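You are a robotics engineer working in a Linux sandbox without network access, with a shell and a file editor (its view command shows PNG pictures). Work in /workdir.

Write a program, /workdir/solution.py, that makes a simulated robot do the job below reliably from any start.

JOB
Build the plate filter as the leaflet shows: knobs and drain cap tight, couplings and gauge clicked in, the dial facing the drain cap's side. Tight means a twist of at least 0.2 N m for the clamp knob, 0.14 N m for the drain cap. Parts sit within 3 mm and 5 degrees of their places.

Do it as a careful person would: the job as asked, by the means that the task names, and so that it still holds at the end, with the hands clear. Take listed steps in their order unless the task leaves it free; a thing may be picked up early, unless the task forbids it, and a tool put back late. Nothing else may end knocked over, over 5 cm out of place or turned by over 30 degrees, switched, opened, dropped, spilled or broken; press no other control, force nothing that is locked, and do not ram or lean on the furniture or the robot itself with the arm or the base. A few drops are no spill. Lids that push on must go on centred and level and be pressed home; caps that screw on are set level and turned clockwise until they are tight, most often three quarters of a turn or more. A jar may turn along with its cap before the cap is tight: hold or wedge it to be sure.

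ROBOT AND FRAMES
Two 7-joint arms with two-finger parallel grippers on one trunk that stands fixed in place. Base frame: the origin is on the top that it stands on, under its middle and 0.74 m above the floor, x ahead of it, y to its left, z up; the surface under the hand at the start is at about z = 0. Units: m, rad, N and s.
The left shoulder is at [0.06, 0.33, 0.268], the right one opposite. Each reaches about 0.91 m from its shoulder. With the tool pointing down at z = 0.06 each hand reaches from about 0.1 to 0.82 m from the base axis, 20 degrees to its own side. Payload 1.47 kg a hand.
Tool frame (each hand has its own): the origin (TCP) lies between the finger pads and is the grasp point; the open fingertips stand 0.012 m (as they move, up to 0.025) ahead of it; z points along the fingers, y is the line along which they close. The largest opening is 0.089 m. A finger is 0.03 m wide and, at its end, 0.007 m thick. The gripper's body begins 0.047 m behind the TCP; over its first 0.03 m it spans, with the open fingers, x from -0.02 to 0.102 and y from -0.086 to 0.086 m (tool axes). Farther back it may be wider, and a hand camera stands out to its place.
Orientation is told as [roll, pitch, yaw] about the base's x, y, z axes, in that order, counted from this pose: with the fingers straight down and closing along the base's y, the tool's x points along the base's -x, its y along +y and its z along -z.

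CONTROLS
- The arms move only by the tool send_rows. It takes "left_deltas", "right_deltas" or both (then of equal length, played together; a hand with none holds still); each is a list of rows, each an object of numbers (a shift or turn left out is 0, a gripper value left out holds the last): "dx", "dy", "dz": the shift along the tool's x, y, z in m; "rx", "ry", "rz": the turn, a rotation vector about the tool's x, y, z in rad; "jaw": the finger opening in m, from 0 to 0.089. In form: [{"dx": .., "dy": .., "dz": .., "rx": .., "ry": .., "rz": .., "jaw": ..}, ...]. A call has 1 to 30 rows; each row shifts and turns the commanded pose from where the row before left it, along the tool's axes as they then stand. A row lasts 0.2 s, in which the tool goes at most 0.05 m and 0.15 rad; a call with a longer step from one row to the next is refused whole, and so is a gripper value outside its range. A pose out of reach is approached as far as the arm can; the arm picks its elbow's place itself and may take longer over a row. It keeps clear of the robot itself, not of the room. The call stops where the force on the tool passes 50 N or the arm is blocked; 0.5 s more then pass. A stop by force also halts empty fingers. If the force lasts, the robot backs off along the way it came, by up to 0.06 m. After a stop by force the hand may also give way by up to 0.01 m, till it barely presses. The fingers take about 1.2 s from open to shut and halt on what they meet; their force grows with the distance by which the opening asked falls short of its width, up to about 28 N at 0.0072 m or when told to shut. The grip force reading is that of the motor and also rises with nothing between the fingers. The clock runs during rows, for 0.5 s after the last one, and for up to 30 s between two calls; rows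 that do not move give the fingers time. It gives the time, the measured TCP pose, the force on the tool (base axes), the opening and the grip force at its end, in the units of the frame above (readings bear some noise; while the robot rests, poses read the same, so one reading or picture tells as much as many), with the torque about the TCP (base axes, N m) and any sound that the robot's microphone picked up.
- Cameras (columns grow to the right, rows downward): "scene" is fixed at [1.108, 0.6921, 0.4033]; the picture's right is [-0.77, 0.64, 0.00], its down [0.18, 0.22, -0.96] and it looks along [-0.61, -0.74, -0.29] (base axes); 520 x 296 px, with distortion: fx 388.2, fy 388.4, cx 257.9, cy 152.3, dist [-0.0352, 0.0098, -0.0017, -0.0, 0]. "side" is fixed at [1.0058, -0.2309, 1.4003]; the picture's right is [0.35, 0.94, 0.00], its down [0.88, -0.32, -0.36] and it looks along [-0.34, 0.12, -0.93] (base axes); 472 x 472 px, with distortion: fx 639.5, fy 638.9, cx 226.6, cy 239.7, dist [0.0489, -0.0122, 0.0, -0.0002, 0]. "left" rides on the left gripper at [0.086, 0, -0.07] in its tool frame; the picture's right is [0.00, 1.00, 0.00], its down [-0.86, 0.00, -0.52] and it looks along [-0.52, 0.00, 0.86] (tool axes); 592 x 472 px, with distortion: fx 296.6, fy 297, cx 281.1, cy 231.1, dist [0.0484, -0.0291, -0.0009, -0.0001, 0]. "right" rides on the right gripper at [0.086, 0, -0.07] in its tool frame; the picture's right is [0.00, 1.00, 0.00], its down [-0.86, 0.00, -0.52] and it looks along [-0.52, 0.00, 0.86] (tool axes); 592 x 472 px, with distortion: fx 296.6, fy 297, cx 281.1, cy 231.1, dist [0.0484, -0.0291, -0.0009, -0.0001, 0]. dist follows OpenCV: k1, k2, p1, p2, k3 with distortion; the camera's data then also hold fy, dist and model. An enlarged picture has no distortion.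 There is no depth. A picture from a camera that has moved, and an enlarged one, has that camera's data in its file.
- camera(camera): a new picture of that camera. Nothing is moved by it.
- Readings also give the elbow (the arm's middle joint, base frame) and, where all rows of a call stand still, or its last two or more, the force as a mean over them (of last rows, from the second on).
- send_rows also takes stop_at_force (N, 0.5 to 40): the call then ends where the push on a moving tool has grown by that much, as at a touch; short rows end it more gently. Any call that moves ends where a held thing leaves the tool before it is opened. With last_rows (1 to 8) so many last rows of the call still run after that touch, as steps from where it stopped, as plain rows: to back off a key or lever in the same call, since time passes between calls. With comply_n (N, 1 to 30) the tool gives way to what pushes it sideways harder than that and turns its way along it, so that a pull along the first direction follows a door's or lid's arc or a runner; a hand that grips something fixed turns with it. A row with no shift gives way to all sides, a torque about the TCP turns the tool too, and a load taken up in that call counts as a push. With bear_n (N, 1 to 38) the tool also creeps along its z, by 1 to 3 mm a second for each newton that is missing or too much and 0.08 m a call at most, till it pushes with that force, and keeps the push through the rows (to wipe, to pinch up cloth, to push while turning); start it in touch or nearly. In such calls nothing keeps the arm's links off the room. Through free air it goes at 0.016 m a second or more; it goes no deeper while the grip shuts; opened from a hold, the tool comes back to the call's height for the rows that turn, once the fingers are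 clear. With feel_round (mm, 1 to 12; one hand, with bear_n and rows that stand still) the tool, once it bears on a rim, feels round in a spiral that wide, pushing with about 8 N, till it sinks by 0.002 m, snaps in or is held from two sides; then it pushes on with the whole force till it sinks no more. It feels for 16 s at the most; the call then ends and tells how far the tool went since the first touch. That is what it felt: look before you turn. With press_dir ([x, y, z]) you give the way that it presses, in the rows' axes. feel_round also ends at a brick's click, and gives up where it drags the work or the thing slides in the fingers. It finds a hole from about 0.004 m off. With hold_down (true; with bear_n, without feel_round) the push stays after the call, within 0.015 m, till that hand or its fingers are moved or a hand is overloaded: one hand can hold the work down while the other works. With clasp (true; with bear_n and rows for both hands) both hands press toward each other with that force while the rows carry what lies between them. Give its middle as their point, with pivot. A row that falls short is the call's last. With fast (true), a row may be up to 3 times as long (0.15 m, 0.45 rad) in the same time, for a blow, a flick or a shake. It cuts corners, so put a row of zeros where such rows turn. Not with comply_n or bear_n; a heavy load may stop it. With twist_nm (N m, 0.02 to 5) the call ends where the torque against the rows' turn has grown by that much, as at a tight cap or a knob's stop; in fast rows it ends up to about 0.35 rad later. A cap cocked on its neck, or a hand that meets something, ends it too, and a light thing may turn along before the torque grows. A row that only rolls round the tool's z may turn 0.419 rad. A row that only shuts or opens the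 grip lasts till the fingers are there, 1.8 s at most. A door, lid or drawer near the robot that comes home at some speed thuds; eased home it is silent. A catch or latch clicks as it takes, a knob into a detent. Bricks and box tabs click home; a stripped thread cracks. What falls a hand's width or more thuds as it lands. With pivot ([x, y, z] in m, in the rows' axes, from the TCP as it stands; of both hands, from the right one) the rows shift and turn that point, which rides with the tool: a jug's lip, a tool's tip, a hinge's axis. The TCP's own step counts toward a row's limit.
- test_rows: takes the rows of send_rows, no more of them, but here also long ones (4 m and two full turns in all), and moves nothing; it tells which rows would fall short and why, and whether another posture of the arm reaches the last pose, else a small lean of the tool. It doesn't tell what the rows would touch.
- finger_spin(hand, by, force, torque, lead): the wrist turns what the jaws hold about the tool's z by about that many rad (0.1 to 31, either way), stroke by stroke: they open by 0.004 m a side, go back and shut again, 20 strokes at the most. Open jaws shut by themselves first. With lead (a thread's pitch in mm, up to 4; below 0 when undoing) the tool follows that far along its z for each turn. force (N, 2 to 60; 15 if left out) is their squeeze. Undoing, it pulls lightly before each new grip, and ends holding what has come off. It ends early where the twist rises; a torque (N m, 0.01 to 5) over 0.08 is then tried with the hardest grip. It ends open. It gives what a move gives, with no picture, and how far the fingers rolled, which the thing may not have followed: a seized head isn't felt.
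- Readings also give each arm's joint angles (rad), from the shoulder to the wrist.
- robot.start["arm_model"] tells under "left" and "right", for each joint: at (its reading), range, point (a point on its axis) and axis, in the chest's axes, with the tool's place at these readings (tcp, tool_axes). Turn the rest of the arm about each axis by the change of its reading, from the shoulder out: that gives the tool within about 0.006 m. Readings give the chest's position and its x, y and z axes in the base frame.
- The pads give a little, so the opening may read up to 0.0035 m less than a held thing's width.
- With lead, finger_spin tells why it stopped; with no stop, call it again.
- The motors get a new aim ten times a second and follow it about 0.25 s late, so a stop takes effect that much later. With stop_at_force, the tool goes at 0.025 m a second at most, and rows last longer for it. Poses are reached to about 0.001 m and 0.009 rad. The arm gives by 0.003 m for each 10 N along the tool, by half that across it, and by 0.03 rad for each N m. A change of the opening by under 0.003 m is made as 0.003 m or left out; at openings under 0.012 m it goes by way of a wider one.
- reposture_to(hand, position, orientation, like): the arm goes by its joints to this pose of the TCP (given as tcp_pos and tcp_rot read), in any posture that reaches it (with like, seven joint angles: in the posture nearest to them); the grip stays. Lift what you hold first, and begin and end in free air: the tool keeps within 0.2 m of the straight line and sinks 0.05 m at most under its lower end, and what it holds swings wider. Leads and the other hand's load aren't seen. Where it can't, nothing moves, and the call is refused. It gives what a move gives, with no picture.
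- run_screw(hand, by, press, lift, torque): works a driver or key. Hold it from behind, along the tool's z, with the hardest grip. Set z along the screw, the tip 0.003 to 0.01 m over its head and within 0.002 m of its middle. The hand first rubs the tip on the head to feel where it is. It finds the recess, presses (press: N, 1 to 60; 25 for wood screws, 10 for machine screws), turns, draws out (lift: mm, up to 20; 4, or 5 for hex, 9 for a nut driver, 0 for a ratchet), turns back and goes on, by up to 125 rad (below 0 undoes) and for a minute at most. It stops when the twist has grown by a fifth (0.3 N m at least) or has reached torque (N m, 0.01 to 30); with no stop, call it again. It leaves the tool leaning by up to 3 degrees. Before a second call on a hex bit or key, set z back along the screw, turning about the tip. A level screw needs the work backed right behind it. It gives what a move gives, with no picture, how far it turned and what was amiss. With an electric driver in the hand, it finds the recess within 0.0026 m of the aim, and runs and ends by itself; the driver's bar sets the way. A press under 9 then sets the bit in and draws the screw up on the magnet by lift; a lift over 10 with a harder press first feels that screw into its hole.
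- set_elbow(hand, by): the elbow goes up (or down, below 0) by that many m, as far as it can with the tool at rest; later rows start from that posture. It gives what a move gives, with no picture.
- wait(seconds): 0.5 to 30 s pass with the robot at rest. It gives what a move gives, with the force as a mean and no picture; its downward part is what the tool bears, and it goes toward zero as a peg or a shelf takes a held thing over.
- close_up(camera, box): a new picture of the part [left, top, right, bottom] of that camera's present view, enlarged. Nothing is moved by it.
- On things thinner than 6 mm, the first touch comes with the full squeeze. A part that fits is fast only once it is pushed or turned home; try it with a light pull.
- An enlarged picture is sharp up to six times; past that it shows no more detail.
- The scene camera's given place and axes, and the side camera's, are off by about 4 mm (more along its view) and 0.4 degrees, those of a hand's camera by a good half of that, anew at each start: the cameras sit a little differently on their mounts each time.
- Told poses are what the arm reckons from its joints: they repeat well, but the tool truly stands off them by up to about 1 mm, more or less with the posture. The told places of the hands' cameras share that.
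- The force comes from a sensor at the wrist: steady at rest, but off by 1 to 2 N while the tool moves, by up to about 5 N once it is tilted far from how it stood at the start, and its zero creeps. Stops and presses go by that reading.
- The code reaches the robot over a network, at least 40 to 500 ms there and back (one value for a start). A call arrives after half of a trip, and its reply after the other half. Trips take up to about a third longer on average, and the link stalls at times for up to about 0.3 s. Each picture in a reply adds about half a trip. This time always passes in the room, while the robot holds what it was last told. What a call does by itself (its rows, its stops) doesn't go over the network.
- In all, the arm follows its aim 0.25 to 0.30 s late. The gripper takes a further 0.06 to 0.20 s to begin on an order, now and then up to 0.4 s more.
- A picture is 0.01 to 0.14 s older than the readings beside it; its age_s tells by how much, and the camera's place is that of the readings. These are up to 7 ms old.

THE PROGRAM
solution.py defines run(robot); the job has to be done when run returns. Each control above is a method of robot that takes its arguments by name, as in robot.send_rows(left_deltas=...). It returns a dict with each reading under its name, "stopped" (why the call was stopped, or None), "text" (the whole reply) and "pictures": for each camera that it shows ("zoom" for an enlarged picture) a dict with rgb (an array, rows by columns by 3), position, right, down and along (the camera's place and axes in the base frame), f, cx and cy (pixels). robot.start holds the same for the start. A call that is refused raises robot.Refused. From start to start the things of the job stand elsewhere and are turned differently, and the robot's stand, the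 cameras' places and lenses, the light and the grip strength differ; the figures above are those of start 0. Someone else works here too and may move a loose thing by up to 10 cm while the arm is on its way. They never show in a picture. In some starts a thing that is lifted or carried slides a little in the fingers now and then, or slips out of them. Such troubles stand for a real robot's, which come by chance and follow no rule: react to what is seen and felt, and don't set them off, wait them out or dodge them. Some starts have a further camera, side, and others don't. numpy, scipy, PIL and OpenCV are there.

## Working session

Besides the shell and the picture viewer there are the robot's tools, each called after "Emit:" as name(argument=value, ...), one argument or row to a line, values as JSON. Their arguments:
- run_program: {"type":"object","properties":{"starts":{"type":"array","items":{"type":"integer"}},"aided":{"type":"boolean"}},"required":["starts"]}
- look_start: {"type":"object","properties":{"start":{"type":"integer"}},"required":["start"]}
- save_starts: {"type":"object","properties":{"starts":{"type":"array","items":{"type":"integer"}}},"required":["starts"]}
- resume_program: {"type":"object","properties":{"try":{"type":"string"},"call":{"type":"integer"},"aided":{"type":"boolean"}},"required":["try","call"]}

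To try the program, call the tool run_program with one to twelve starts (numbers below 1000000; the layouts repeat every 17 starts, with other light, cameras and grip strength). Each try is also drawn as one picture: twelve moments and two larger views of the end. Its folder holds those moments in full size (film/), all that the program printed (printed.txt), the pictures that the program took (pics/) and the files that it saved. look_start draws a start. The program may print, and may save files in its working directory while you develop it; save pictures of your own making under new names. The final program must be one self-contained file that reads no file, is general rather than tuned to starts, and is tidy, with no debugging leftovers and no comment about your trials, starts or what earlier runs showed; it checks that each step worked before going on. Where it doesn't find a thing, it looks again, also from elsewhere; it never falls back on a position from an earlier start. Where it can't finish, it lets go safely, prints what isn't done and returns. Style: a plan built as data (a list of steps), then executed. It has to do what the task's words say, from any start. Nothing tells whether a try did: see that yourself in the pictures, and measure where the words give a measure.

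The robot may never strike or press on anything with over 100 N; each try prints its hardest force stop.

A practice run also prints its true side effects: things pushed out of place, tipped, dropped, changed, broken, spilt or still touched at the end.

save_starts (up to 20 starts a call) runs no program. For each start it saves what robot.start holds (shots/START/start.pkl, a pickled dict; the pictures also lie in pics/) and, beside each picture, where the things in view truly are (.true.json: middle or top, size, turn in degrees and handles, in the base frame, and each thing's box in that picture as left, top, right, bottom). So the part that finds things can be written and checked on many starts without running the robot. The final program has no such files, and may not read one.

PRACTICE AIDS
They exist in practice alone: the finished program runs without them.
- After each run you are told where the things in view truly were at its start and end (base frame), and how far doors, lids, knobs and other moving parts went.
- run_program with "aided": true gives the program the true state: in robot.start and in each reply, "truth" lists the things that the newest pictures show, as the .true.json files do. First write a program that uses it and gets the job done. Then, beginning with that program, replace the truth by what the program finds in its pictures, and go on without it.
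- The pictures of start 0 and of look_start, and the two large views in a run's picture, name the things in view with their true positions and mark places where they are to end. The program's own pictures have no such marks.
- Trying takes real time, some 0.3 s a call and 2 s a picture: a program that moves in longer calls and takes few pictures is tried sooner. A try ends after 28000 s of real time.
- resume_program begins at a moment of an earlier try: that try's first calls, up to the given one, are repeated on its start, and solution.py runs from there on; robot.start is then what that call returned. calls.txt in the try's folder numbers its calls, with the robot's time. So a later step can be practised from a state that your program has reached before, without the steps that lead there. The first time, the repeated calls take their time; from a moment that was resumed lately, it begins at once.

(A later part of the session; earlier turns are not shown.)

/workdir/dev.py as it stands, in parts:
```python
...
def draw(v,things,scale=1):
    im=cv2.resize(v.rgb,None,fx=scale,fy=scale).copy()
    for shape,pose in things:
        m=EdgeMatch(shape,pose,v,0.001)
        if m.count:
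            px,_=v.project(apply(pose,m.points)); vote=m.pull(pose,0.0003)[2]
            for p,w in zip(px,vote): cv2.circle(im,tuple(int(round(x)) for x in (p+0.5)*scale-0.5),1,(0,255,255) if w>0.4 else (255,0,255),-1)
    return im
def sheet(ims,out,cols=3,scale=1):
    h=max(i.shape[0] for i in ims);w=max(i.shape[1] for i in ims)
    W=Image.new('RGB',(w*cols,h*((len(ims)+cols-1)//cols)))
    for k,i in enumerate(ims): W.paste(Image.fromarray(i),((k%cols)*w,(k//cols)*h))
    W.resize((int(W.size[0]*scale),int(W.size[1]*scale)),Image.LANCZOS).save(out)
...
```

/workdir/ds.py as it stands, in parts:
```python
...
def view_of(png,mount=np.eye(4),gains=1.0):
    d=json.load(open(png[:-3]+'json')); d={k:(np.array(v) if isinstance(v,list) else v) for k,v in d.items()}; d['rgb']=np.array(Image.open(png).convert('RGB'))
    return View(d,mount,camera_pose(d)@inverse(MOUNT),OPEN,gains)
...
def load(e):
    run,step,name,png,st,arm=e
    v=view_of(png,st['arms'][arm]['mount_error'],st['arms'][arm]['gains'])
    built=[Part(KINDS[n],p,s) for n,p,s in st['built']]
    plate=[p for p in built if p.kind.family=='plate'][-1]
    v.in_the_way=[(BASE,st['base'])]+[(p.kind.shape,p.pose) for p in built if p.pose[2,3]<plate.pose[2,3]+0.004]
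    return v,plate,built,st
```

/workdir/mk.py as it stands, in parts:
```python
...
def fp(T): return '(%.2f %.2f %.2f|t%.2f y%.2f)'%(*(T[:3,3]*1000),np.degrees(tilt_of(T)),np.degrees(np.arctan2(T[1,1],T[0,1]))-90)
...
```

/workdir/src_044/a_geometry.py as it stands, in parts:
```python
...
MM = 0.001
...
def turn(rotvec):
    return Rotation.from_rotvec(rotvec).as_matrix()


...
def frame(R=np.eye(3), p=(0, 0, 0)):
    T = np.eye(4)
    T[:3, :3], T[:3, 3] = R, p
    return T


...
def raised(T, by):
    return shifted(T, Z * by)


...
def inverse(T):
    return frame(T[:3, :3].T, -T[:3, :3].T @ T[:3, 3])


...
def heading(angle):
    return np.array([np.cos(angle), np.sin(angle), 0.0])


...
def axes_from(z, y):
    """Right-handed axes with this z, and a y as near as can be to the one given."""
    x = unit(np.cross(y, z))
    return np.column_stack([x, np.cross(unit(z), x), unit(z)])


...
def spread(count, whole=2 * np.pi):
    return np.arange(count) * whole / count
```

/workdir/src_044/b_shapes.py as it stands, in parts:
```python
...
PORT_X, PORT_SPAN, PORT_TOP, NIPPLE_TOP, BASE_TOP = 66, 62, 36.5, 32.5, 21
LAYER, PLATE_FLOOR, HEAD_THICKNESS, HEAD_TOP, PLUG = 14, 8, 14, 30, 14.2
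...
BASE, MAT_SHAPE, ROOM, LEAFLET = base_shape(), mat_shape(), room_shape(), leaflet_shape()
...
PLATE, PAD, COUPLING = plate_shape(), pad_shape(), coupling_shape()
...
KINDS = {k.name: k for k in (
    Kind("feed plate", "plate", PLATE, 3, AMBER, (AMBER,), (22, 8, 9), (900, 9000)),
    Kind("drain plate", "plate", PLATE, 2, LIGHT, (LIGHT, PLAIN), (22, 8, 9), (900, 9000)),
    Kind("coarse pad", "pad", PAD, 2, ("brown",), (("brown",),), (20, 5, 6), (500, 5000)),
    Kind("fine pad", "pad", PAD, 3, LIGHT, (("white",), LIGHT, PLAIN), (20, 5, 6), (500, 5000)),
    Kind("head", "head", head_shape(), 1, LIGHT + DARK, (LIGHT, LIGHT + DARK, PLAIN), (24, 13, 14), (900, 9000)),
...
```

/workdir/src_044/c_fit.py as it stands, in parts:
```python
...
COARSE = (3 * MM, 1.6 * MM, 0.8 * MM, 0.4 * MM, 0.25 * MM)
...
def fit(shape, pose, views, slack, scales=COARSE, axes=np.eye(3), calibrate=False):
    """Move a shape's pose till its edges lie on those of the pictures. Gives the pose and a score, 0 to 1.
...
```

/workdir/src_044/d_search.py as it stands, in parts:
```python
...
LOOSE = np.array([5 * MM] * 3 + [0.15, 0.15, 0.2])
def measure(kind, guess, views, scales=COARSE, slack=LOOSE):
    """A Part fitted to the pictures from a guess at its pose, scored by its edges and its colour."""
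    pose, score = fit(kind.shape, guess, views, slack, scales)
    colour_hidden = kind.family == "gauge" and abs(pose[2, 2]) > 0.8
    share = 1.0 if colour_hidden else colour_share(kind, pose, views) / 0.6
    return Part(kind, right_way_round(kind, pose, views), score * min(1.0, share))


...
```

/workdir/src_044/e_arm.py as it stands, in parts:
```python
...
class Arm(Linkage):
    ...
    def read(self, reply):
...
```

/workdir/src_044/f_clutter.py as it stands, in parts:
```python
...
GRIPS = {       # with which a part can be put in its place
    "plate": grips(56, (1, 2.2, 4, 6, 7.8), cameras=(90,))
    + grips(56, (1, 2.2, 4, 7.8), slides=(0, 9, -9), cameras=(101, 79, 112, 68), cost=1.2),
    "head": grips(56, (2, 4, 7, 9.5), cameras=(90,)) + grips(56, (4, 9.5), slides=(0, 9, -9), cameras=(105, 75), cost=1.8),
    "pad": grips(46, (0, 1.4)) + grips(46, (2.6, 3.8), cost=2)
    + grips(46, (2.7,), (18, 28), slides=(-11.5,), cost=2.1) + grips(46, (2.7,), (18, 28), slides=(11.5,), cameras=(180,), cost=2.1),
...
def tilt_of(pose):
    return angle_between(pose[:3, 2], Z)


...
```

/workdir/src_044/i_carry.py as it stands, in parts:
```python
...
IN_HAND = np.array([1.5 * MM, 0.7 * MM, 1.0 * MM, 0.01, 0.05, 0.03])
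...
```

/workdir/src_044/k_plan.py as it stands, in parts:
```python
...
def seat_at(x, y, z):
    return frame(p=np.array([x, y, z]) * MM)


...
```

```bash
cd /workdir; cat src/e_arm.py; cat trace.py.txt; cat tb.py
```

```text
# ---------------------------------------------------------------- an arm's links

WRIST, WRIST_OFFSET = np.array([0.0, 0.0, -0.247]), 0.076
UPPER_ARM, FOREARM, ELBOW_KINK = 0.2977, 0.3512, 0.177
HOUSING = np.array([(share * 0.075 * (1 - t), 0.2 * t) for t in np.linspace(0, 1, 9) for share in (0, 0.5, 1)])      # inward, upward
HOUSING_RADIUS, THIRD_ANGLES = 0.07, np.linspace(-1.35, 0.75, 8)


class Linkage:
    """Foresees an arm's postures, to keep its shoulder off the leaflet's upper edge, which stands close before it."""

    def __init__(self, start, side):
        self.sign = 1 if side == "left" else -1
        self.model = {name: np.array(values) for name, values in start["arm_model"][side].items()}
        self.chest = np.array(start["chest position"])
        self.shoulder, axes = self.chest + self.model["point"][0], self.model["axis"]
        self.swing_sign, self.roll_sign = np.sign([axes[0, 2], axes[6] @ self.model["tool_axes"][2]])
        self.edge = np.array([self.shoulder + 0.11 * heading(-self.sign * a) for a in np.linspace(0, 1.1, 9)])     # till it is seen

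    def tool_at(self, joints):
        """The tool's pose at these joint angles, and how it shifts and turns with each of them."""
        model, T, points, axes = self.model, frame(p=self.chest), [], []
        for point, axis, R in zip(model["point"], model["axis"], turn(model["axis"] * (joints - model["at"])[:, None])):
            points.append(apply(T, point))
            axes.append(T[:3, :3] @ axis)
            T = T @ frame(R, point - R @ point)
        tool = T @ frame(model["tool_axes"].T, model["tcp"])
        return tool, np.hstack([np.cross(axes, tool[:3, 3] - points), axes]).T

    def follow(self, joints, poses):
        """The postures in which rows lead through these poses: the joints take the least step each time."""
        postures = []
        for pose in poses:
            for _ in range(2):
                tool, slopes = self.tool_at(joints)
                miss = np.r_[pose[:3, 3] - tool[:3, 3], rotvec_of(pose[:3, :3] @ tool[:3, :3].T)]
                joints = joints + np.clip(slopes.T @ np.linalg.solve(slopes @ slopes.T + 1e-5 * np.eye(6), miss), -0.5, 0.5)
            postures.append(joints)
        return postures

    def swivels(self, joints, pose):
        """Postures near this one that hold the tool at the same pose."""
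        for way in (1, -1):
            posture, step = joints, way * np.linalg.svd(self.tool_at(joints)[1])[2][-1]
            for _ in range(6):
                idle = np.linalg.svd(self.tool_at(posture)[1])[2][-1]
                step = idle * np.sign(idle @ step)
                posture, = self.follow(posture + 0.25 * step, [pose])
                yield posture

    def forearm(self, pose):
        """Roughly where the forearm ends at a pose of the tool, and the way it points."""
        wrist, along = apply(pose, WRIST), pose[:3, 2]
        way = wrist - self.shoulder
        for _ in range(2):
            end = wrist - WRIST_OFFSET * unit(way - along * (way @ along))
            span = end - self.shoulder
            bend = np.sqrt(max(0.33 ** 2 - span @ span / 4, 0.002))
            way = unit(0.55 * span - bend * unit(np.cross(span, np.cross(Z + 0.2 * self.sign * Y, span))))
        return end, way

    def shoulder_angles(self, end):
        """Several sets of angles of the first three joints with which the forearm ends at a point."""
        x, y, z = end - self.shoulder
        stretch = np.sqrt(x * x + y * y + z * z)
        lift = ELBOW_KINK + np.arccos(np.clip((UPPER_ARM ** 2 + stretch ** 2 - FOREARM ** 2) / (2 * UPPER_ARM * stretch), -1, 1))
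        aside = np.arcsin(np.clip(stretch * np.sin(lift) * np.sin(THIRD_ANGLES) / np.hypot(x, y), -1, 1))
        pitch = np.arctan2(np.hypot(x, y) * np.cos(aside), z) - np.arctan2(np.sin(lift) * np.cos(THIRD_ANGLES), np.cos(lift))
        return np.column_stack([self.swing_sign * np.arctan2(y, x) - aside, pitch, THIRD_ANGLES])

    def edge_gaps(self, postures):
        """The gap between the upper arm and the leaflet's edge in each of these postures."""
        swung, pitch = self.swing_sign * postures[:, 0], postures[:, 1]
        inward = self.sign * np.column_stack([np.sin(swung), -np.cos(swung), 0 * swung])
        upward = np.column_stack([np.cos(swung) * np.sin(pitch), np.sin(swung) * np.sin(pitch), np.cos(pitch)])
        points = self.shoulder + HOUSING @ np.stack([inward, upward], axis=1)
        return cdist(points.reshape(-1, 3), self.edge).reshape(len(postures), -1).min(axis=1) - HOUSING_RADIUS

    def unease(self, postures):
        """For each posture, about 1 if the upper arm nears the leaflet, the elbow hangs to one side or a joint nears its stop."""
        postures = np.array(postures)
        low, high = self.model["range"][:postures.shape[1]].T
        room = np.minimum(postures - low, high - postures).min(axis=1)
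        hang = np.abs(np.sin(postures[:, 1]) * np.sin(postures[:, 2]))
        gap, twisted = self.edge_gaps(postures), np.abs(postures[:, 2] + 0.2)
        excess = [(0.026 - gap) / 0.011, (0.007 - gap) / 0.004, (hang - 0.15) / 0.3, twisted - 0.5, (0.25 - room) / 0.12]
        return np.sum(np.maximum(excess, 0) ** 2, axis=0)


# ---------------------------------------------------------------- an arm with its hand and camera

DOWN = np.diag([-1.0, 1.0, -1.0])
OPEN = 0.089
CAMERA = np.array([0.0857, 0.0, -0.0704])
MOUNT = frame(axes_from(np.array([-0.5171, 0, 0.8559]), -X - 0.6042 * Z), CAMERA)
SIGHT = unit(np.array([-0.34, 0.0, 0.94]))      # a line of sight that passes between and above the fingers
ROLL_LIMIT = 2.75
ROW_NAMES, ROW_SHIFT, ROW_TURN = ("dx", "dy", "dz", "rx", "ry", "rz"), 0.045, 0.135


class Trouble(Exception):
    """Something did not go as planned."""


class Hopeless(Trouble):
    """Trying again would not help."""


class Astray(Trouble):
    """Something near the hand is not where it was thought to be."""


class Slipped(Astray):
    """A part has left the fingers."""


def trouble_with(action, *arguments):
    """Do something. Gives the trouble that it ran into, if any."""
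    try:
        action(*arguments)
    except Trouble as trouble:
        return trouble
    return None


def tool_axes(yaw, lean=(0, 0, 0)):
    """The tool pointing down with its camera toward a heading, then leant by a rotation vector."""
    return turn(lean) @ turn(Z * (yaw + np.pi)) @ DOWN


def yaw_and_lean(R):
    upright = swing(R[:, 2], -Z)
    x = upright @ R[:, 0]
    return np.arctan2(x[1], x[0]), -rotvec_of(upright)


def looking_at(point, R, distance):
    """The tool's pose that has a point in the clear part of its camera's view."""
    return frame(R, point - R @ (CAMERA + SIGHT * distance))


def apart(a, b):
    """The distance and the angle between two poses."""
    step = inverse(a) @ b
    return np.linalg.norm(step[:3, 3]), np.linalg.norm(rotvec_of(step[:3, :3]))


def row_between(a, b):
    step = inverse(a) @ b
    return dict(zip(ROW_NAMES, map(float, (*step[:3, 3], *rotvec_of(step[:3, :3])))))


class Arm(Linkage):
    def __init__(self, robot, side):
        super().__init__(robot.start, side)
        self.robot, self.side = robot, side
        self.mount_error, self.gains, self.lens = np.eye(4), 1.0, robot.start["pictures"][side]
        self.parking = frame(tool_axes(-self.sign * 0.6), (0.33, self.sign * 0.47, 0.37))
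        self.load = None        # the Part in the fingers, with its pose in the tool's frame
        self.jaw, self.shunned, self.rested = OPEN, [], True
        self.read(robot.start)
        self.aim = self.pose

    def read(self, reply):
        def reading(name):
            return np.array(reply[f"{self.side}_{name}"], float)
        self.pose = frame(Rotation.from_euler("xyz", reading("tcp_rot")).as_matrix() @ DOWN, reading("tcp_pos"))
        self.force, self.twist, self.opening = reading("ft_force"), reading("ft_torque")[2], float(reading("width"))
        self.joints, self.elbow, self.reply = reading("joint angles"), reading("elbow"), reply
        self.roll = self.roll_sign * self.joints[6]
        x, y, _ = self.forearm(self.pose)[1] @ self.pose[:3, :3]
        self.roll_bias = self.roll + np.arctan2(y, x)

    def call(self, control, **arguments):
        try:
            self.read(getattr(self.robot, control)(**arguments))
        except self.robot.Refused as refusal:
            raise Trouble(f"the {self.side} arm can't do that: {refusal}") from refusal
        self.aim, self.rested = self.pose, False

    def rest(self):
        """Let the arm come quite to rest."""
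        if not self.rested:
            aim = self.aim
            self.call("wait", seconds=0.5)
            self.aim, self.rested = aim, True

    def send(self, rows, **options):
        """Play rows. Gives False if the call ended early."""
        self.call("send_rows", **{f"{self.side}_deltas": rows}, **options)
        self.jaw = rows[-1].get("jaw", self.jaw)
        if self.load and ("left the tool" in (self.reply["stopped"] or "") or self.opening < self.jaw + MM):
            raise Slipped(f"the {self.load.kind.name} slipped out of the fingers")
        return not self.reply["stopped"]

    def roll_at(self, pose, way=None):
        """The angle of the last joint at a pose; close to the present one, its reading is the guide."""
        x, y, _ = (self.forearm(pose)[1] if way is None else way) @ pose[:3, :3]
        close = np.linalg.norm(pose[:3, 3] - self.pose[:3, 3]) < 0.17 and pose[:3, 2] @ self.pose[:3, 2] > 0.85
        return wrapped(close * self.roll_bias - np.arctan2(y, x))

    def strain(self, pose):
        """How awkward a pose is for this arm: about 1 near a limit, infinite beyond it."""
        lean = np.arccos(np.clip(-pose[2, 2], -1, 1))
        if lean > 1.36:
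            return np.inf
        end, way = self.forearm(pose)
        stretch, roll, straight = np.linalg.norm(end - self.shoulder), abs(self.roll_at(pose, way)), way @ pose[:3, 2]
        if not 0.2 < stretch < 0.638 or roll > 2.9 or straight > 0.97:
            return np.inf
        unease = self.unease(self.shoulder_angles(end)).min()
        if unease > 20:
            return np.inf
        excess = np.maximum([(stretch - 0.56) / 0.07, (roll - 2.1) / 0.6, (straight - 0.8) / 0.13], 0)
        failures = sum(np.all(np.less(apart(pose, other), (0.03, 0.2))) for other in self.shunned)
        return float(excess @ excess + 0.3 * lean ** 2 + 0.2 * stretch + unease + failures)

    def between(self, a, b, shift, angle):
        """Poses from a to b in steps of at most this size; the hand turns the way round that its wrist allows."""
        (yaw_a, lean_a), (yaw_b, lean_b) = yaw_and_lean(a[:3, :3]), yaw_and_lean(b[:3, :3])
        spin, way = yaw_b - yaw_a, b[:3, 3] - a[:3, 3]
        near = np.linalg.norm(way[:2]) < 0.1 and apart(a, b)[1] < 0.3
        wanted = 0.0 if near else self.roll_at(a) - self.roll_at(b)
        spin += 2 * np.pi * np.round((wanted - spin) / (2 * np.pi))
        turned = np.hypot(spin, 1.4 * np.linalg.norm(lean_b - lean_a))
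        count = int(np.ceil(max(np.linalg.norm(way) / shift, turned / angle, 1e-3)))
        return [frame(tool_axes(yaw_a + t * spin, lean_a + t * (lean_b - lean_a)), a[:3, 3] + t * way)
                for t in np.arange(1, count + 1) / count]

    def path(self, stops, shift, angle, pause=0):
        """The poses of a way through these stops, resting at each corner for so many rows."""
        poses = [self.aim]
        for stop in stops:
            if max(apart(poses[-1], stop)) > 1e-5:
                poses += [poses[-1]] * pause * (len(poses) > 1) + self.between(poses[-1], stop, shift, angle)
        return poses

    def can_follow(self, stops):
        """Whether the robot says that it reaches all along these stops."""
        paths = (self.path(stops, 1.0, angle) for angle in (0.4, 0.6, 0.9, 1.4, 2.5))
        poses = next(path for path in paths if len(path) <= 31)
        rows = [row_between(a, b) for a, b in itertools.pairwise(poses)]
        try:
            return not rows or "fall short" not in self.robot.test_rows(**{f"{self.side}_deltas": rows})["text"]
        except self.robot.Refused:
            return False

    def play(self, poses, jaw=None, **options):
        rows = [row_between(a, b) | ({} if jaw is None else {"jaw": float(jaw)}) for a, b in itertools.pairwise(poses)]
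        if through := self.send(rows, **options):
            self.expect(poses[-1])
        return through

    def move(self, *stops, jaw=None, shift=ROW_SHIFT, **options):
        """Go through these poses. Gives False if a force ended the move early."""
        poses = self.path(stops, shift, ROW_TURN)
        return all(self.play(poses[k:k + 31], jaw, **options) for k in range(0, len(poses) - 1, 30))

    def roam(self, stops, jaw=None, then=()):
        """Go through these poses in short legs, each in a posture that suits it; the last also suits the poses to follow."""
        poses = self.path(stops, ROW_SHIFT, ROW_TURN, pause=1)
        while len(poses) > 1:
            leg = list(itertools.takewhile(
                lambda pose: angle_between(pose[:3, 2], poses[0][:3, 2]) < 0.5 and apart(pose, poses[0])[1] < 1.7, poses[:31]))
            poses = poses[len(leg) - 1:]
            if self.swivel_for(leg[::-2][::-1] + list(then if len(poses) == 1 else ())):
                plumb = list(itertools.takewhile(lambda pose: np.allclose(pose[:2], leg[0][:2]), leg[:-1]))
                leg = leg[len(plumb) - 1:]
                self.move(leg[0])
            if not self.play(leg, jaw):
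                return False
        return True

    def expect(self, pose):
        """Note that the arm was told to hold this pose, unless it stays away from it even when given time."""
        def arrived():
            return np.all(np.less(apart(pose, self.pose), (1.7 * MM, 0.02)))
        if not arrived():
            self.rest()
        if arrived():
            self.aim = pose

    def is_at(self, pose):
        return np.all(np.less(apart(self.pose, pose), (5 * MM, 0.05)))

    def parked(self):
        return apart(self.pose, self.parking)[0] < 0.03

    def settle(self, pose, finely=False):
        """Trim away what the arm misses a pose by; finely, by the place that the camera tells."""
        for _ in range(3):
            if np.all(np.less(apart(pose, self.pose), (0.3 * MM, 0.006) if finely else (0.8 * MM, 0.008))):
                break
            self.aim = self.pose
            self.move(pose)
            if finely:
                self.look(pose[:3, 3], 0.05)

    def reposture(self, pose, like=None):
        """Go by the joints, into the posture nearest to the one given or else into an easy one."""
        if like is None:
            choices = self.shoulder_angles(self.forearm(pose)[0])
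            like = (*choices[np.argmin(self.unease(choices))], 1.9, 0, 1.3, self.roll_sign * self.roll_at(pose))
        self.call("reposture_to", hand=self.side, position=pose[:3, 3].tolist(), like=[float(q) for q in like],
                  orientation=Rotation.from_matrix(pose[:3, :3] @ DOWN).as_euler("xyz").tolist())
        self.expect(pose)

    def swivel_for(self, poses):
        """If rows through these poses would make the posture uneasy, go up and swivel the elbow. Gives whether it did."""
        def cost(posture):
            unease = self.unease(self.follow(posture, poses))
            return unease.max() + unease[-1]
        as_it_is = cost(self.joints)
        lifts = (raised(self.aim, max(height - self.aim[2, 3], 0)) for height in (0.26, 0.22, 0.18))
        high = next((pose for pose in lifts if as_it_is > 0.8 and self.strain(pose) < 3), None)
        if high is None:
            return False
        lifted = self.follow(self.joints, [self.aim, *self.between(self.aim, high, 0.06, 1)])[-1]
        least, best = min(((cost(q) + 0.5 * self.unease([q, (q + lifted) / 2]).max() + 0.1 * np.linalg.norm(q - lifted), q)
                           for q in self.swivels(lifted, high)), key=lambda choice: choice[0])
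        if least > as_it_is - 0.4:
            return False
        self.move(high)
        trouble_with(self.reposture, high, best)
        return True

    def set_jaw(self, opening):
        aim = self.aim
        self.send([{"jaw": float(np.clip(opening, 0, OPEN))}])
        self.aim = aim

    def carried(self, tool):
        """The load, if any, as a shape with its pose when the tool is at this pose."""
        return [(self.load.kind.shape, tool @ self.load.pose)] if self.load else []

    def height_over(self, pose):
        return self.pose[2, 3] - pose[2, 3]

    def picture(self, box):
        """An enlarged picture, taken at rest. Its camera's place tells the hand's pose more finely than the readings do."""
        self.rest()
        for _ in range(3):
            zoom = self.robot.close_up(camera=self.side, box=[int(v) for v in box])["pictures"]["zoom"]
            before, self.pose = self.pose, camera_pose(zoom) @ inverse(MOUNT)
            if apart(before, self.pose)[0] < 1.5 * MM:
                break
        return View(zoom, self.mount_error, self.pose, self.opening, self.gains)

    def look(self, point, radius):
        """An enlarged picture of a ball round a point."""
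        lens, size = self.lens, np.array(self.lens["rgb"].shape[1::-1])
        *across, depth = apply(inverse(self.pose @ MOUNT), point)
        depth = max(depth, 0.02)
        middle = lens["f"] * np.array(across) / depth + (lens["cx"], lens["cy"])
        half = np.clip(lens["f"] * radius / depth, size[1] / 12, size[1] / 2) * size / size[1]
        middle = np.clip(middle, half, size - half)
        return self.picture([*(middle - half), *(middle + half)])

    def panorama(self):
        """Two enlarged pictures that together show all that lies above the fingers."""
        height, width = self.lens["rgb"].shape[:2]
        return [self.picture([left, 0, left + 0.575 * width, 0.575 * height]) for left in (0, 0.425 * width)]
import sys,glob,time,pickle,os,functools,traceback,copy
np.set_printoptions(precision=4,suppress=True,linewidth=200)
_out=open('dbg.txt','w'); _T0=time.time()
class _S: moves=[]; calls=0; clock=0; depth=0; truth=[]; nfit=0; pics=0
def P(*a): print('%4d %5.0f %4.0f'%(_S.calls,_S.clock,time.time()-_T0),' '*_S.depth+' '.join(str(x) for x in a),file=_out,flush=True)
def fp(T):
    return '(%.1f %.1f %.1f|t%.1f y%.1f)'%(*(T[:3,3]*1000),np.degrees(tilt_of(T)),np.degrees(np.arctan2(T[1,1],T[0,1]))-90)
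def ft(T):
    yaw,lean=yaw_and_lean(T[:3,:3]); return '(%.1f %.1f %.1f|y%.3f l%.3f,%.3f)'%(*(T[:3,3]*1000),yaw,*lean[:2])
def _extra(l): return [x[:330] for x in l['text'].split('\n') if x and not x.startswith(('left','right','chest','clock'))]
def show(a,tag=''):
    l=a.reply; h=a.side
    ex=[x[:330] for x in l['text'].split('\n') if x and not x.startswith(('left','right','chest','clock'))]
    ex=[x.split('; the commanded')[0].replace('the force on the tool changed by as much as was asked','FORCE') for x in ex]
    P(f"{tag} {h[0]}{ft(a.pose)} r{a.roll:.2f} q3 {a.joints[2]:.1f} g{a.edge_gaps(a.joints[None])[0]*1000:.0f} F{a.force} T{a.twist} w{a.opening*1000:.1f}",ex or '')
class Counted:
    def __init__(s,robot,calls=0): s.r=robot; s.start=robot.start; s.Refused=robot.Refused; _S.calls=calls
    def __getattr__(s,n):
        f=getattr(s.r,n)
        def g(**k):
            _S.calls+=1
            r=f(**k); _S.clock=r.get('clock',_S.clock)
            if n=='set_elbow': P('ELBOW',k['hand'],r[k['hand']+'_elbow'],r[k['hand']+'_joint angles'],_extra(r))
            if n in('send_rows','reposture_to'): _S.moves.append((_S.calls,n,k,{h:r[h+'_joint angles'] for h in('left','right')},r['clock']))
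            if n=='close_up': _S.pics+=1
            if n=='test_rows' and 'fall short' in r['text']: P('TEST',r['text'][:300])
            if n=='reposture_to': P('REPOSTURE',sys._getframe(4).f_code.co_name,k['hand'][0],np.round(r[k['hand']+'_joint angles'],2).tolist(),'off like %.2f'%np.abs(np.array(k['like'])-r[k['hand']+'_joint angles']).max(),_extra(r) or '')
            return r
        return g
def truth_of(robot,cam='scene'): return robot.camera(camera=cam).get('truth',[])
def near(T,p):
    t=min(T,key=lambda t:np.linalg.norm(np.array(t['centre'])-p)); return {k:v for k,v in t.items() if k not in('box','size')}
def _wrap(owner,name,after=None,before=None):
    f=getattr(owner,name) if owner else globals()[name]
    @functools.wraps(f)
    def g(*a,**k):
        if before: before(*a,**k)
        _S.depth+=1; t=time.process_time()
        try: r=f(*a,**k)
        finally: _S.depth-=1
        if after: after(r,time.process_time()-t,*a,**k)
        return r
    if owner: setattr(owner,name,g)
    else: globals()[name]=g
def _draw(v,shape,pose):
    im=v.rgb.copy(); m=EdgeMatch(shape,pose,v,0.001)
    if m.count:
        px,_=v.project(apply(pose,m.points)); vote=m.pull(pose,0.0003)[2]
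        for p,w in zip(px,vote): cv2.circle(im,tuple(int(round(x)) for x in p),1,(0,255,255) if w>0.4 else (255,0,255),-1)
    return im
os.makedirs('fits',exist_ok=True)
def _keep(tag,shape,pose,views,score):
    cv2.imwrite('fits/%04d_%s_%s.jpg'%(_S.calls,tag.replace(' ','_'),('%.2f'%score)[2:]),np.hstack([_draw(v,shape,pose) for v in views[:3]])[...,::-1])
def _fit(r,t,shape,pose,views,*a,**k):
    who=sys._getframe(2).f_code.co_name
    if who=='<genexpr>': who=sys._getframe(3).f_code.co_name
    if who in('check_load','check_base','recover_base') or who=='calibrate':
        d=(apply(r[0],shape.middle)-apply(pose,shape.middle))*1000; rv=np.degrees(rotvec_of(r[0][:3,:3]@pose[:3,:3].T))
        P(who,'%.2f'%r[1],fp(r[0]),'d',d.round(1),'rot',rv.round(1)); _keep(who,shape,r[0],views,r[1])
_wrap(None,'fit',_fit)
def _measure(r,t,kind,guess,views,*a,**k):
    who=sys._getframe(2).f_code.co_name
    if who=='<genexpr>': who=sys._getframe(3).f_code.co_name
    if who in('examine','sight'):
        P(who,kind.name,'%.2f'%r.score,fp(r.pose),'d',((r.middle-apply(guess,kind.shape.middle))*1000).round(1),'nv',len(views)); _keep(who+kind.name,kind.shape,r.pose,views,r.score)
_wrap(None,'measure',_measure)
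def _send(r,t,a,rows,**k):
    if k or not r or VERBOSE or (len(rows)==1 and list(rows[0])==['jaw'] and rows[0]['jaw']<a.opening-0.001) or any(w in a.reply['text'] for w in ('heard','leant')) or sys._getframe(2).f_code.co_name=='push_straight': show(a,'send%d %s'%(len(rows),{x:(round(float(y),2) if np.isscalar(y) else '') for x,y in k.items()} or ''))
VERBOSE=False
_wrap(Arm,'send',_send)
def _route(r,t,*a):
    if r:
        h=lambda h:'%s%s c%.2f r%.1f o%.0f'%(h.arm.side[0],ft(h.tool),h.cost,h.arm.roll_at(h.tool),h.opening*1000)
        P('ROUTE' if r.final else 'DETOUR',r.part.kind.name,fp(r.part.pose),'pick',h(r.pick),'put',h(r.put),'g%.2f cpu%.1f'%(r.pick.grip.cost,t))
_wrap(None,'best_route',_route)
def _stock(r,t,b,views,*a):
    P('stock cpu%.1f'%t,'MISSING',[k.name for k in b.missing()],'; '.join('%s %.2f %s'%(p.kind.name,p.score,fp(p.pose)) for p in b.loose))
    vs=[copy.copy(v) for v in views]
    for v in vs: v.maps=v.labels=v.tones=None; v.in_the_way=[]
    pickle.dump(([vars(v) for v in vs],b.base,b.leaflet),open('stock%04d.pkl'%_S.calls,'wb'))
_wrap(Bench,'take_stock',_stock)
_wrap(Bench,'calibrate',lambda r,t,b,a:P('mount',(a.mount_error[:3,3]*1000).round(1),np.degrees(rotvec_of(a.mount_error[:3,:3])).round(2),a.gains))
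_wrap(None,'find_leaflet',lambda r,t,*a:P('leaflet',r is not None and fp(r),'cpu%.1f'%t))
_wrap(None,'find_base',lambda r,t,*a:P('find_base',r[0] is not None and fp(r[0]),r[1]))
_wrap(None,'clear_hands',before=lambda b,tr:P('TROUBLE',repr(tr)))
def _isat(r,t,a,pose):
    if not r: P('MISSED',a.side,ft(pose),'by',np.array(apart(a.pose,pose)),ft(a.pose),a.joints,a.reply['text'][:200].replace('\n',' | '))
_wrap(Arm,'is_at',_isat)
def _settle(r,t,a,pose,finely=False):
    if finely: P('settled',((a.pose[:3,3]-pose[:3,3])*1000).round(2),'%.4f'%apart(a.pose,pose)[1],'q3 %.2f'%a.joints[2])
_wrap(Arm,'settle',_settle)
def _pol(r,t,part,views,*a,**k):
    if sys._getframe(2).f_code.co_name=='examine': P('polished',r.kind.name,'%.2f'%r.score,fp(r.pose),'cpu%.1f'%t)
_wrap(None,'polished',_pol)
_wrap(None,'feels_bare',lambda r,t,b,k,s:k.family=='pad' and P('BARE',r,'seat z %.1f'%((b.base@s)[2,3]*1000)))
_wrap(None,'push_straight',lambda r,t,*a:P('PUSH',r))
def checkpoint(b,k):
    st=dict(calls=_S.calls,base=b.base,mat=b.mat,leaflet=b.leaflet,loose=[(p.kind.name,p.pose,p.score) for p in b.loose],built=[(p.kind.name,p.pose,p.score) for p in b.built],
            arms=[dict(mount_error=a.mount_error,gains=a.gains,jaw=a.jaw) for a in b.arms])
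    pickle.dump(st,open('step%02d.pkl'%k,'wb')); pickle.dump(_S.moves,open('moves.pkl','wb'))
def restore(b,st):
    b.base,b.mat,b.leaflet=st['base'],st['mat'],st['leaflet']; b.lost=st.get('lost',[])
    b.loose,b.built=([Part(KINDS[n],p,s) for n,p,s in st[key]] for key in('loose','built'))
    for a,d in zip(b.arms,st['arms']): vars(a).update(d); a.edge=apply(b.leaflet@LEAFLET_LEAN,LEAFLET_EDGE)
def resumed(robot):
    d=pickle.load(open('/workdir/shots/0/start.pkl','rb'))
    robot.start.setdefault('arm_model',d['arm_model'])
    robot.start.setdefault('pictures',{})
    for h in('left','right'): robot.start['pictures'].setdefault(h,d['pictures'][h])
def drive(robot,steps=None,state=None):
    st=state and pickle.load(open('/workdir/runs/'+state,'rb'))
    if st: resumed(robot)
    b=Bench(Counted(robot,st['calls'] if st else 0)); plan=make_plan()
    if st: restore(b,st)
    for k in steps if steps is not None else range(len(plan)):
        checkpoint(b,k); P('=== STEP',k,plan[k].outcome)
        try:
            if not execute(b,plan[k]): P('GAVE UP'); break
        except Exception: P(traceback.format_exc()); print('CRASH',k); break
    else: checkpoint(b,k+1); P('=== DONE'); print('DONE')
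    if steps is None:
        for a in b.arms: trouble_with(b.park,a)
    return b
# traced build: self-contained snapshot of src + trace, so src can be edited while it runs
import glob,sys
src=''.join(open(f).read() for f in sorted(glob.glob('/workdir/src/*.py')))
open('/workdir/solution.py','w').write(src+'\n'+open('/workdir/trace.py.txt').read()+'\nATTEMPTS=%s\ndef run(robot):\n    drive(robot%s)\n'%(sys.argv[1],','+sys.argv[2] if len(sys.argv)>2 else ''))
```

```bash
cd /workdir; cat > t13.py <<'E'
__name__='x'
exec(open('/workdir/mk.py').read())
base,leaflet,arms,parts=pickle.load(open('s1023.pkl','rb'))
R='/workdir/runs/044_start1023/pics/%d_zoom.png'
V=[view_of(R%n,arms[0]['mount_error'],arms[0]['gains']) for n in(1094,1099,1104)]
for v in V: v.in_the_way=[(BASE,base)]
kind=KINDS['blue coupling']; seat=base@seat_at(PORT_X,PORT_SPAN,PORT_TOP-PLUG); print(fp(seat))
slack=LOOSE * (0.3, 0.3, 0.3, 0.2, 0.2, 1)
for dz in(0,3,6,9):
    for vs in(V[:1],V[1:]):
        p=measure(kind,raised(seat,dz*MM),vs,COARSE,slack); q=measure(kind,raised(seat,dz*MM),vs); print(dz,len(vs),'%.2f'%p.score,fp(p.pose),'%.2f'%q.score,fp(q.pose))
best=max((measure(kind,raised(seat,9*MM)@frame(turn(0.25*heading(a))),V[1:]) for a in spread(6)),key=lambda p:p.score); print(best.score,fp(best.pose),best.middle)
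# in hand
v=view_of(R%1074,arms[0]['mount_error'],arms[0]['gains']); v.opening=0.02
print('tool',fp(v.tool))
Rr=[]
for g in GRIPS['coupling']:
    guess=v.tool@inverse(g.tool)
    if tilt_of(guess)<0.15:
        pose,sc=fit(COUPLING,guess,[v],IN_HAND,COARSE[1:],axes_from(guess[:3,2],v.tool[:3,1])); Rr.append((sc,guess,pose))
Rr.sort(key=lambda r:-r[0])
for r in Rr[:6]: print('%.2f'%r[0],fp(r[1]),fp(r[2]))
for n in(1075,1078,1081): print(fp(view_of(R%n).tool@inverse(v.tool)@Rr[0][2]))
sheet([draw(V[1],[(COUPLING,best.pose)]),draw(V[2],[(COUPLING,best.pose)]),draw(v,[(COUPLING,Rr[0][2])])],'v/b.png',3,0.8)
E
time python t13.py
```

```text
(566.99 80.85 30.30|t0.00 y-0.15)
0 1 0.22 (567.75 82.17 29.83|t0.74 y-0.08) 0.21 (566.41 82.27 29.47|t2.85 y-0.07)
0 2 0.22 (566.72 81.64 29.31|t0.52 y-0.24) 0.25 (563.75 83.66 28.53|t8.01 y0.17)
3 1 0.23 (564.92 81.52 33.72|t0.22 y0.18) 0.21 (561.33 78.17 31.90|t9.70 y0.27)
3 2 0.21 (565.70 81.21 34.36|t1.86 y-0.12) 0.18 (563.84 78.82 33.33|t7.29 y0.18)
6 1 0.29 (566.26 82.13 36.10|t1.29 y-0.19) 0.28 (565.14 80.65 34.26|t2.48 y-0.28)
6 2 0.24 (566.35 81.78 36.56|t1.64 y-0.44) 0.22 (565.40 78.66 37.29|t6.44 y-0.80)
9 1 0.20 (566.06 82.36 38.25|t1.05 y3.96) 0.27 (563.73 79.17 38.11|t3.66 y-0.19)
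9 2 0.21 (566.15 81.77 38.06|t1.26 y0.00) 0.21 (563.64 79.68 40.10|t6.35 y2.67)
0.724689074055097 (566.53 81.49 41.69|t14.70 y2.37) [0.562 0.08  0.062]
tool (564.44 102.80 84.79|t134.81 y-80.10)
0.70 (568.65 79.09 50.24|t7.19 y-260.10) (568.79 80.09 53.27|t3.64 y-260.39)
0.69 (568.49 80.00 51.15|t7.19 y-260.10) (568.73 80.45 53.26|t3.60 y-260.39)
0.68 (568.55 79.64 52.19|t0.23 y-260.10) (568.82 79.79 53.31|t2.71 y-259.87)
0.68 (568.39 80.55 53.11|t0.23 y-260.10) (568.77 80.13 53.30|t2.67 y-259.87)
0.66 (569.01 77.00 52.36|t7.19 y-260.10) (568.82 79.35 53.42|t3.97 y-260.31)
0.66 (568.19 81.73 50.06|t0.23 y-260.10) (568.62 81.25 53.13|t2.24 y-259.88)
(568.79 80.09 53.27|t3.64 y-260.39)
(566.40 82.32 51.67|t0.67 y-260.40)
(566.48 81.83 51.86|t1.15 y-260.38)
real	0m2.067s
user	0m2.146s
sys	0m0.124s
```

View /workdir/v/b.png

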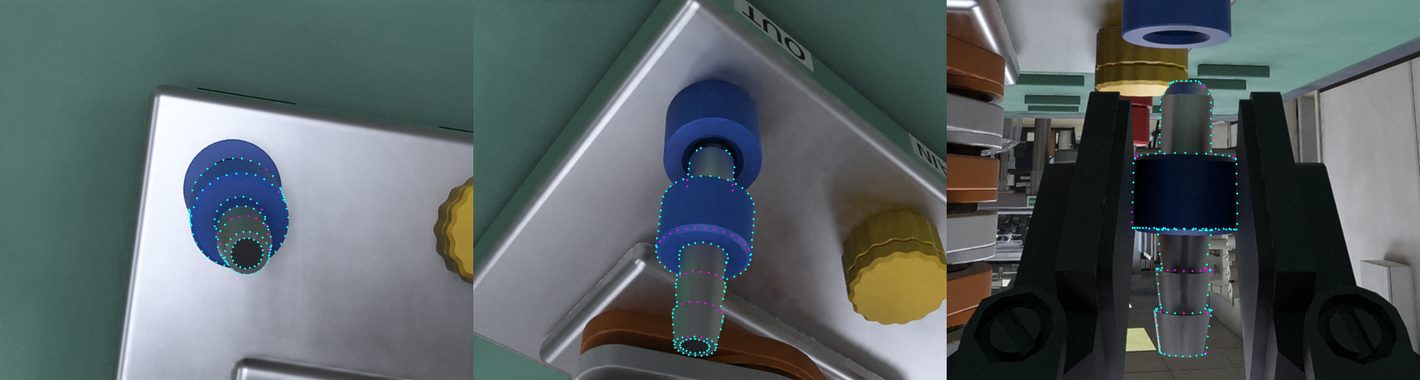

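```bash
cd /workdir; grep -h "sight .*coupling" runs/03[67]*/dbg.txt runs/040*/dbg.txt | sed -E 's/.*sight (\w+) coupling ([0-9.]+) \(\S+ \S+ (\S+)\|t(\S+) .*nv (.)/\1 \2 z\3 t\4 n\5/' | tr '\n' ';' | fold -w 200; echo; grep -h -B1 -A3 "feel_round" runs/037_start29/dbg.txt | cut -c1-420 | head -40
```

```text
red 0.72 z35.6 t2.7 n1;blue 0.77 z34.9 t2.0 n1;red 0.44 z34.5 t3.8 n1;blue 0.74 z34.6 t3.8 n1;red 0.64 z35.2 t0.4 n1;blue 0.76 z35.7 t3.9 n1;red 0.68 z34.4 t1.2 n1;blue 0.73 z35.6 t1.1 n1;red 0.77 z35
.4 t2.4 n1;blue 0.74 z35.7 t1.5 n1;red 0.74 z36.3 t1.8 n1;blue 0.76 z35.9 t3.7 n1;red 0.68 z35.2 t2.7 n1;blue 0.75 z35.1 t0.3 n1;red 0.66 z34.7 t3.3 n1;blue 0.72 z33.8 t2.9 n1;red 0.73 z36.7 t4.8 n1;b
lue 0.19 z29.6 t1.7 n2;blue 0.75 z35.7 t3.4 n1;red 0.71 z34.2 t1.1 n1;blue 0.76 z34.3 t1.5 n1;red 0.73 z34.6 t4.0 n1;blue 0.76 z36.5 t2.6 n1;red 0.72 z35.9 t1.5 n1;blue 0.75 z35.3 t1.7 n1;red 0.73 z35
.8 t3.5 n1;blue 0.74 z36.4 t2.9 n1;red 0.70 z36.6 t3.9 n1;blue 0.69 z35.1 t1.3 n1;red 0.78 z34.9 t0.8 n1;blue 0.75 z35.8 t1.7 n1;red 0.67 z34.2 t2.4 n1;blue 0.74 z35.7 t2.0 n1;red 0.77 z35.8 t1.5 n1;b
lue 0.68 z39.7 t2.5 n1;red 0.73 z36.4 t4.0 n1;blue 0.74 z34.5 t1.3 n1;red 0.67 z34.2 t1.1 n1;blue 0.49 z33.7 t2.1 n1;red 0.71 z35.8 t3.4 n1;blue 0.76 z36.1 t1.5 n1;red 0.25 z37.2 t1.0 n1;red 0.18 z38.
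1 t2.0 n2;red 0.25 z29.6 t2.0 n2;red 0.68 z34.8 t2.3 n1;blue 0.74 z36.0 t1.8 n1;red 0.70 z36.4 t3.4 n1;blue 0.74 z34.9 t2.0 n1;red 0.70 z34.6 t4.2 n1;blue 0.16 z30.7 t1.3 n2;blue 0.74 z34.7 t3.1 n1;re
d 0.72 z35.0 t3.1 n1;blue 0.75 z35.1 t3.0 n1;red 0.65 z35.7 t2.0 n1;blue 0.75 z35.4 t1.9 n1;red 0.68 z34.4 t2.3 n1;blue 0.78 z36.2 t2.9 n1;red 0.69 z34.0 t2.3 n1;blue 0.73 z35.1 t3.4 n1;red 0.73 z34.3
 t0.9 n1;blue 0.77 z36.8 t3.4 n1;red 0.69 z34.9 t2.5 n1;blue 0.78 z35.2 t2.8 n1;red 0.74 z36.3 t3.5 n1;blue 0.74 z35.7 t3.6 n1;red 0.69 z35.6 t2.0 n1;blue 0.74 z35.5 t3.1 n1;red 0.66 z35.3 t2.2 n1;blu
e 0.72 z34.9 t2.7 n1;red 0.76 z35.9 t0.7 n1;blue 0.74 z35.4 t3.1 n1;red 0.69 z34.8 t1.6 n1;blue 0.77 z35.7 t3.6 n1;
1045  1620 2167 send8 {'stop_at_force': 3.5} r(569.4 36.2 71.6|y1.745 l1.031,0.172) r-2.31 q3 0.2 g85 F[-1.3 -1.6  1.4] T-0.16 w20.0 ['stopped in row 6 (right hand): FORCE']
1046  1631 2200 send1 {'bear_n': 9.0, 'feel_round': 3.0, 'press_dir': ''} r(569.7 35.1 65.3|y1.797 l1.051,0.209) r-2.35 q3 0.2 g83 F[-1.3 -1.2  2. ] T-0.21 w20.0 ['the right tool went since the first touch: [0.0002, -0.0011, -0.0049]', 'stopped in row 1 (right hand): it sank and bears again, or is held from two sides']
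1055  1642 2211 sight red coupling 0.71 (565.7 58.0 35.8|t3.4 y-76.2) d [-0.3  0.2  0.7] nv 1
1055  1642 2211 === STEP 18 red coupling clicked in
1059  1650 2217 REPOSTURE swivel_for r [0.58, 0.61, 0.13, 1.12, -0.12, 1.4, -0.45] off like 0.01 
--
1147  1785 2401 send8 {'stop_at_force': 3.5} l(556.0 199.0 74.7|y-1.060 l-0.915,-0.513) r2.57 q3 -0.5 g17 F[-0.5  0.3 -1.9] T-0.04 w19.6 ['stopped in row 5 (left hand): FORCE']
1148  1796 2437 send1 {'bear_n': 9.0, 'feel_round': 3.0, 'press_dir': ''} l(556.0 198.9 67.8|y-1.012 l-0.912,-0.552) r2.60 q3 -0.5 g16 F[-0.3  0.3 -0.9] T-0.07 w19.6 ['the left tool went since the first touch: [-0.0002, -0.0004, -0.0048]', 'stopped in row 1 (left hand): it sank and bears again, or is held from two sides']
1157  1808 2448 sight blue coupling 0.76 (565.2 181.7 36.1|t1.5 y-238.5) d [-0.1 -0.7  0.6] nv 1
1157  1808 2448 === STEP 20 blue coupling clicked in
1162  1817 2455 check_base 0.64 (499.8 120.1 7.4|t0.0 y0.0) d [ 0.5 -0.2 -0.6] rot [-0.   0.   0.1]
```

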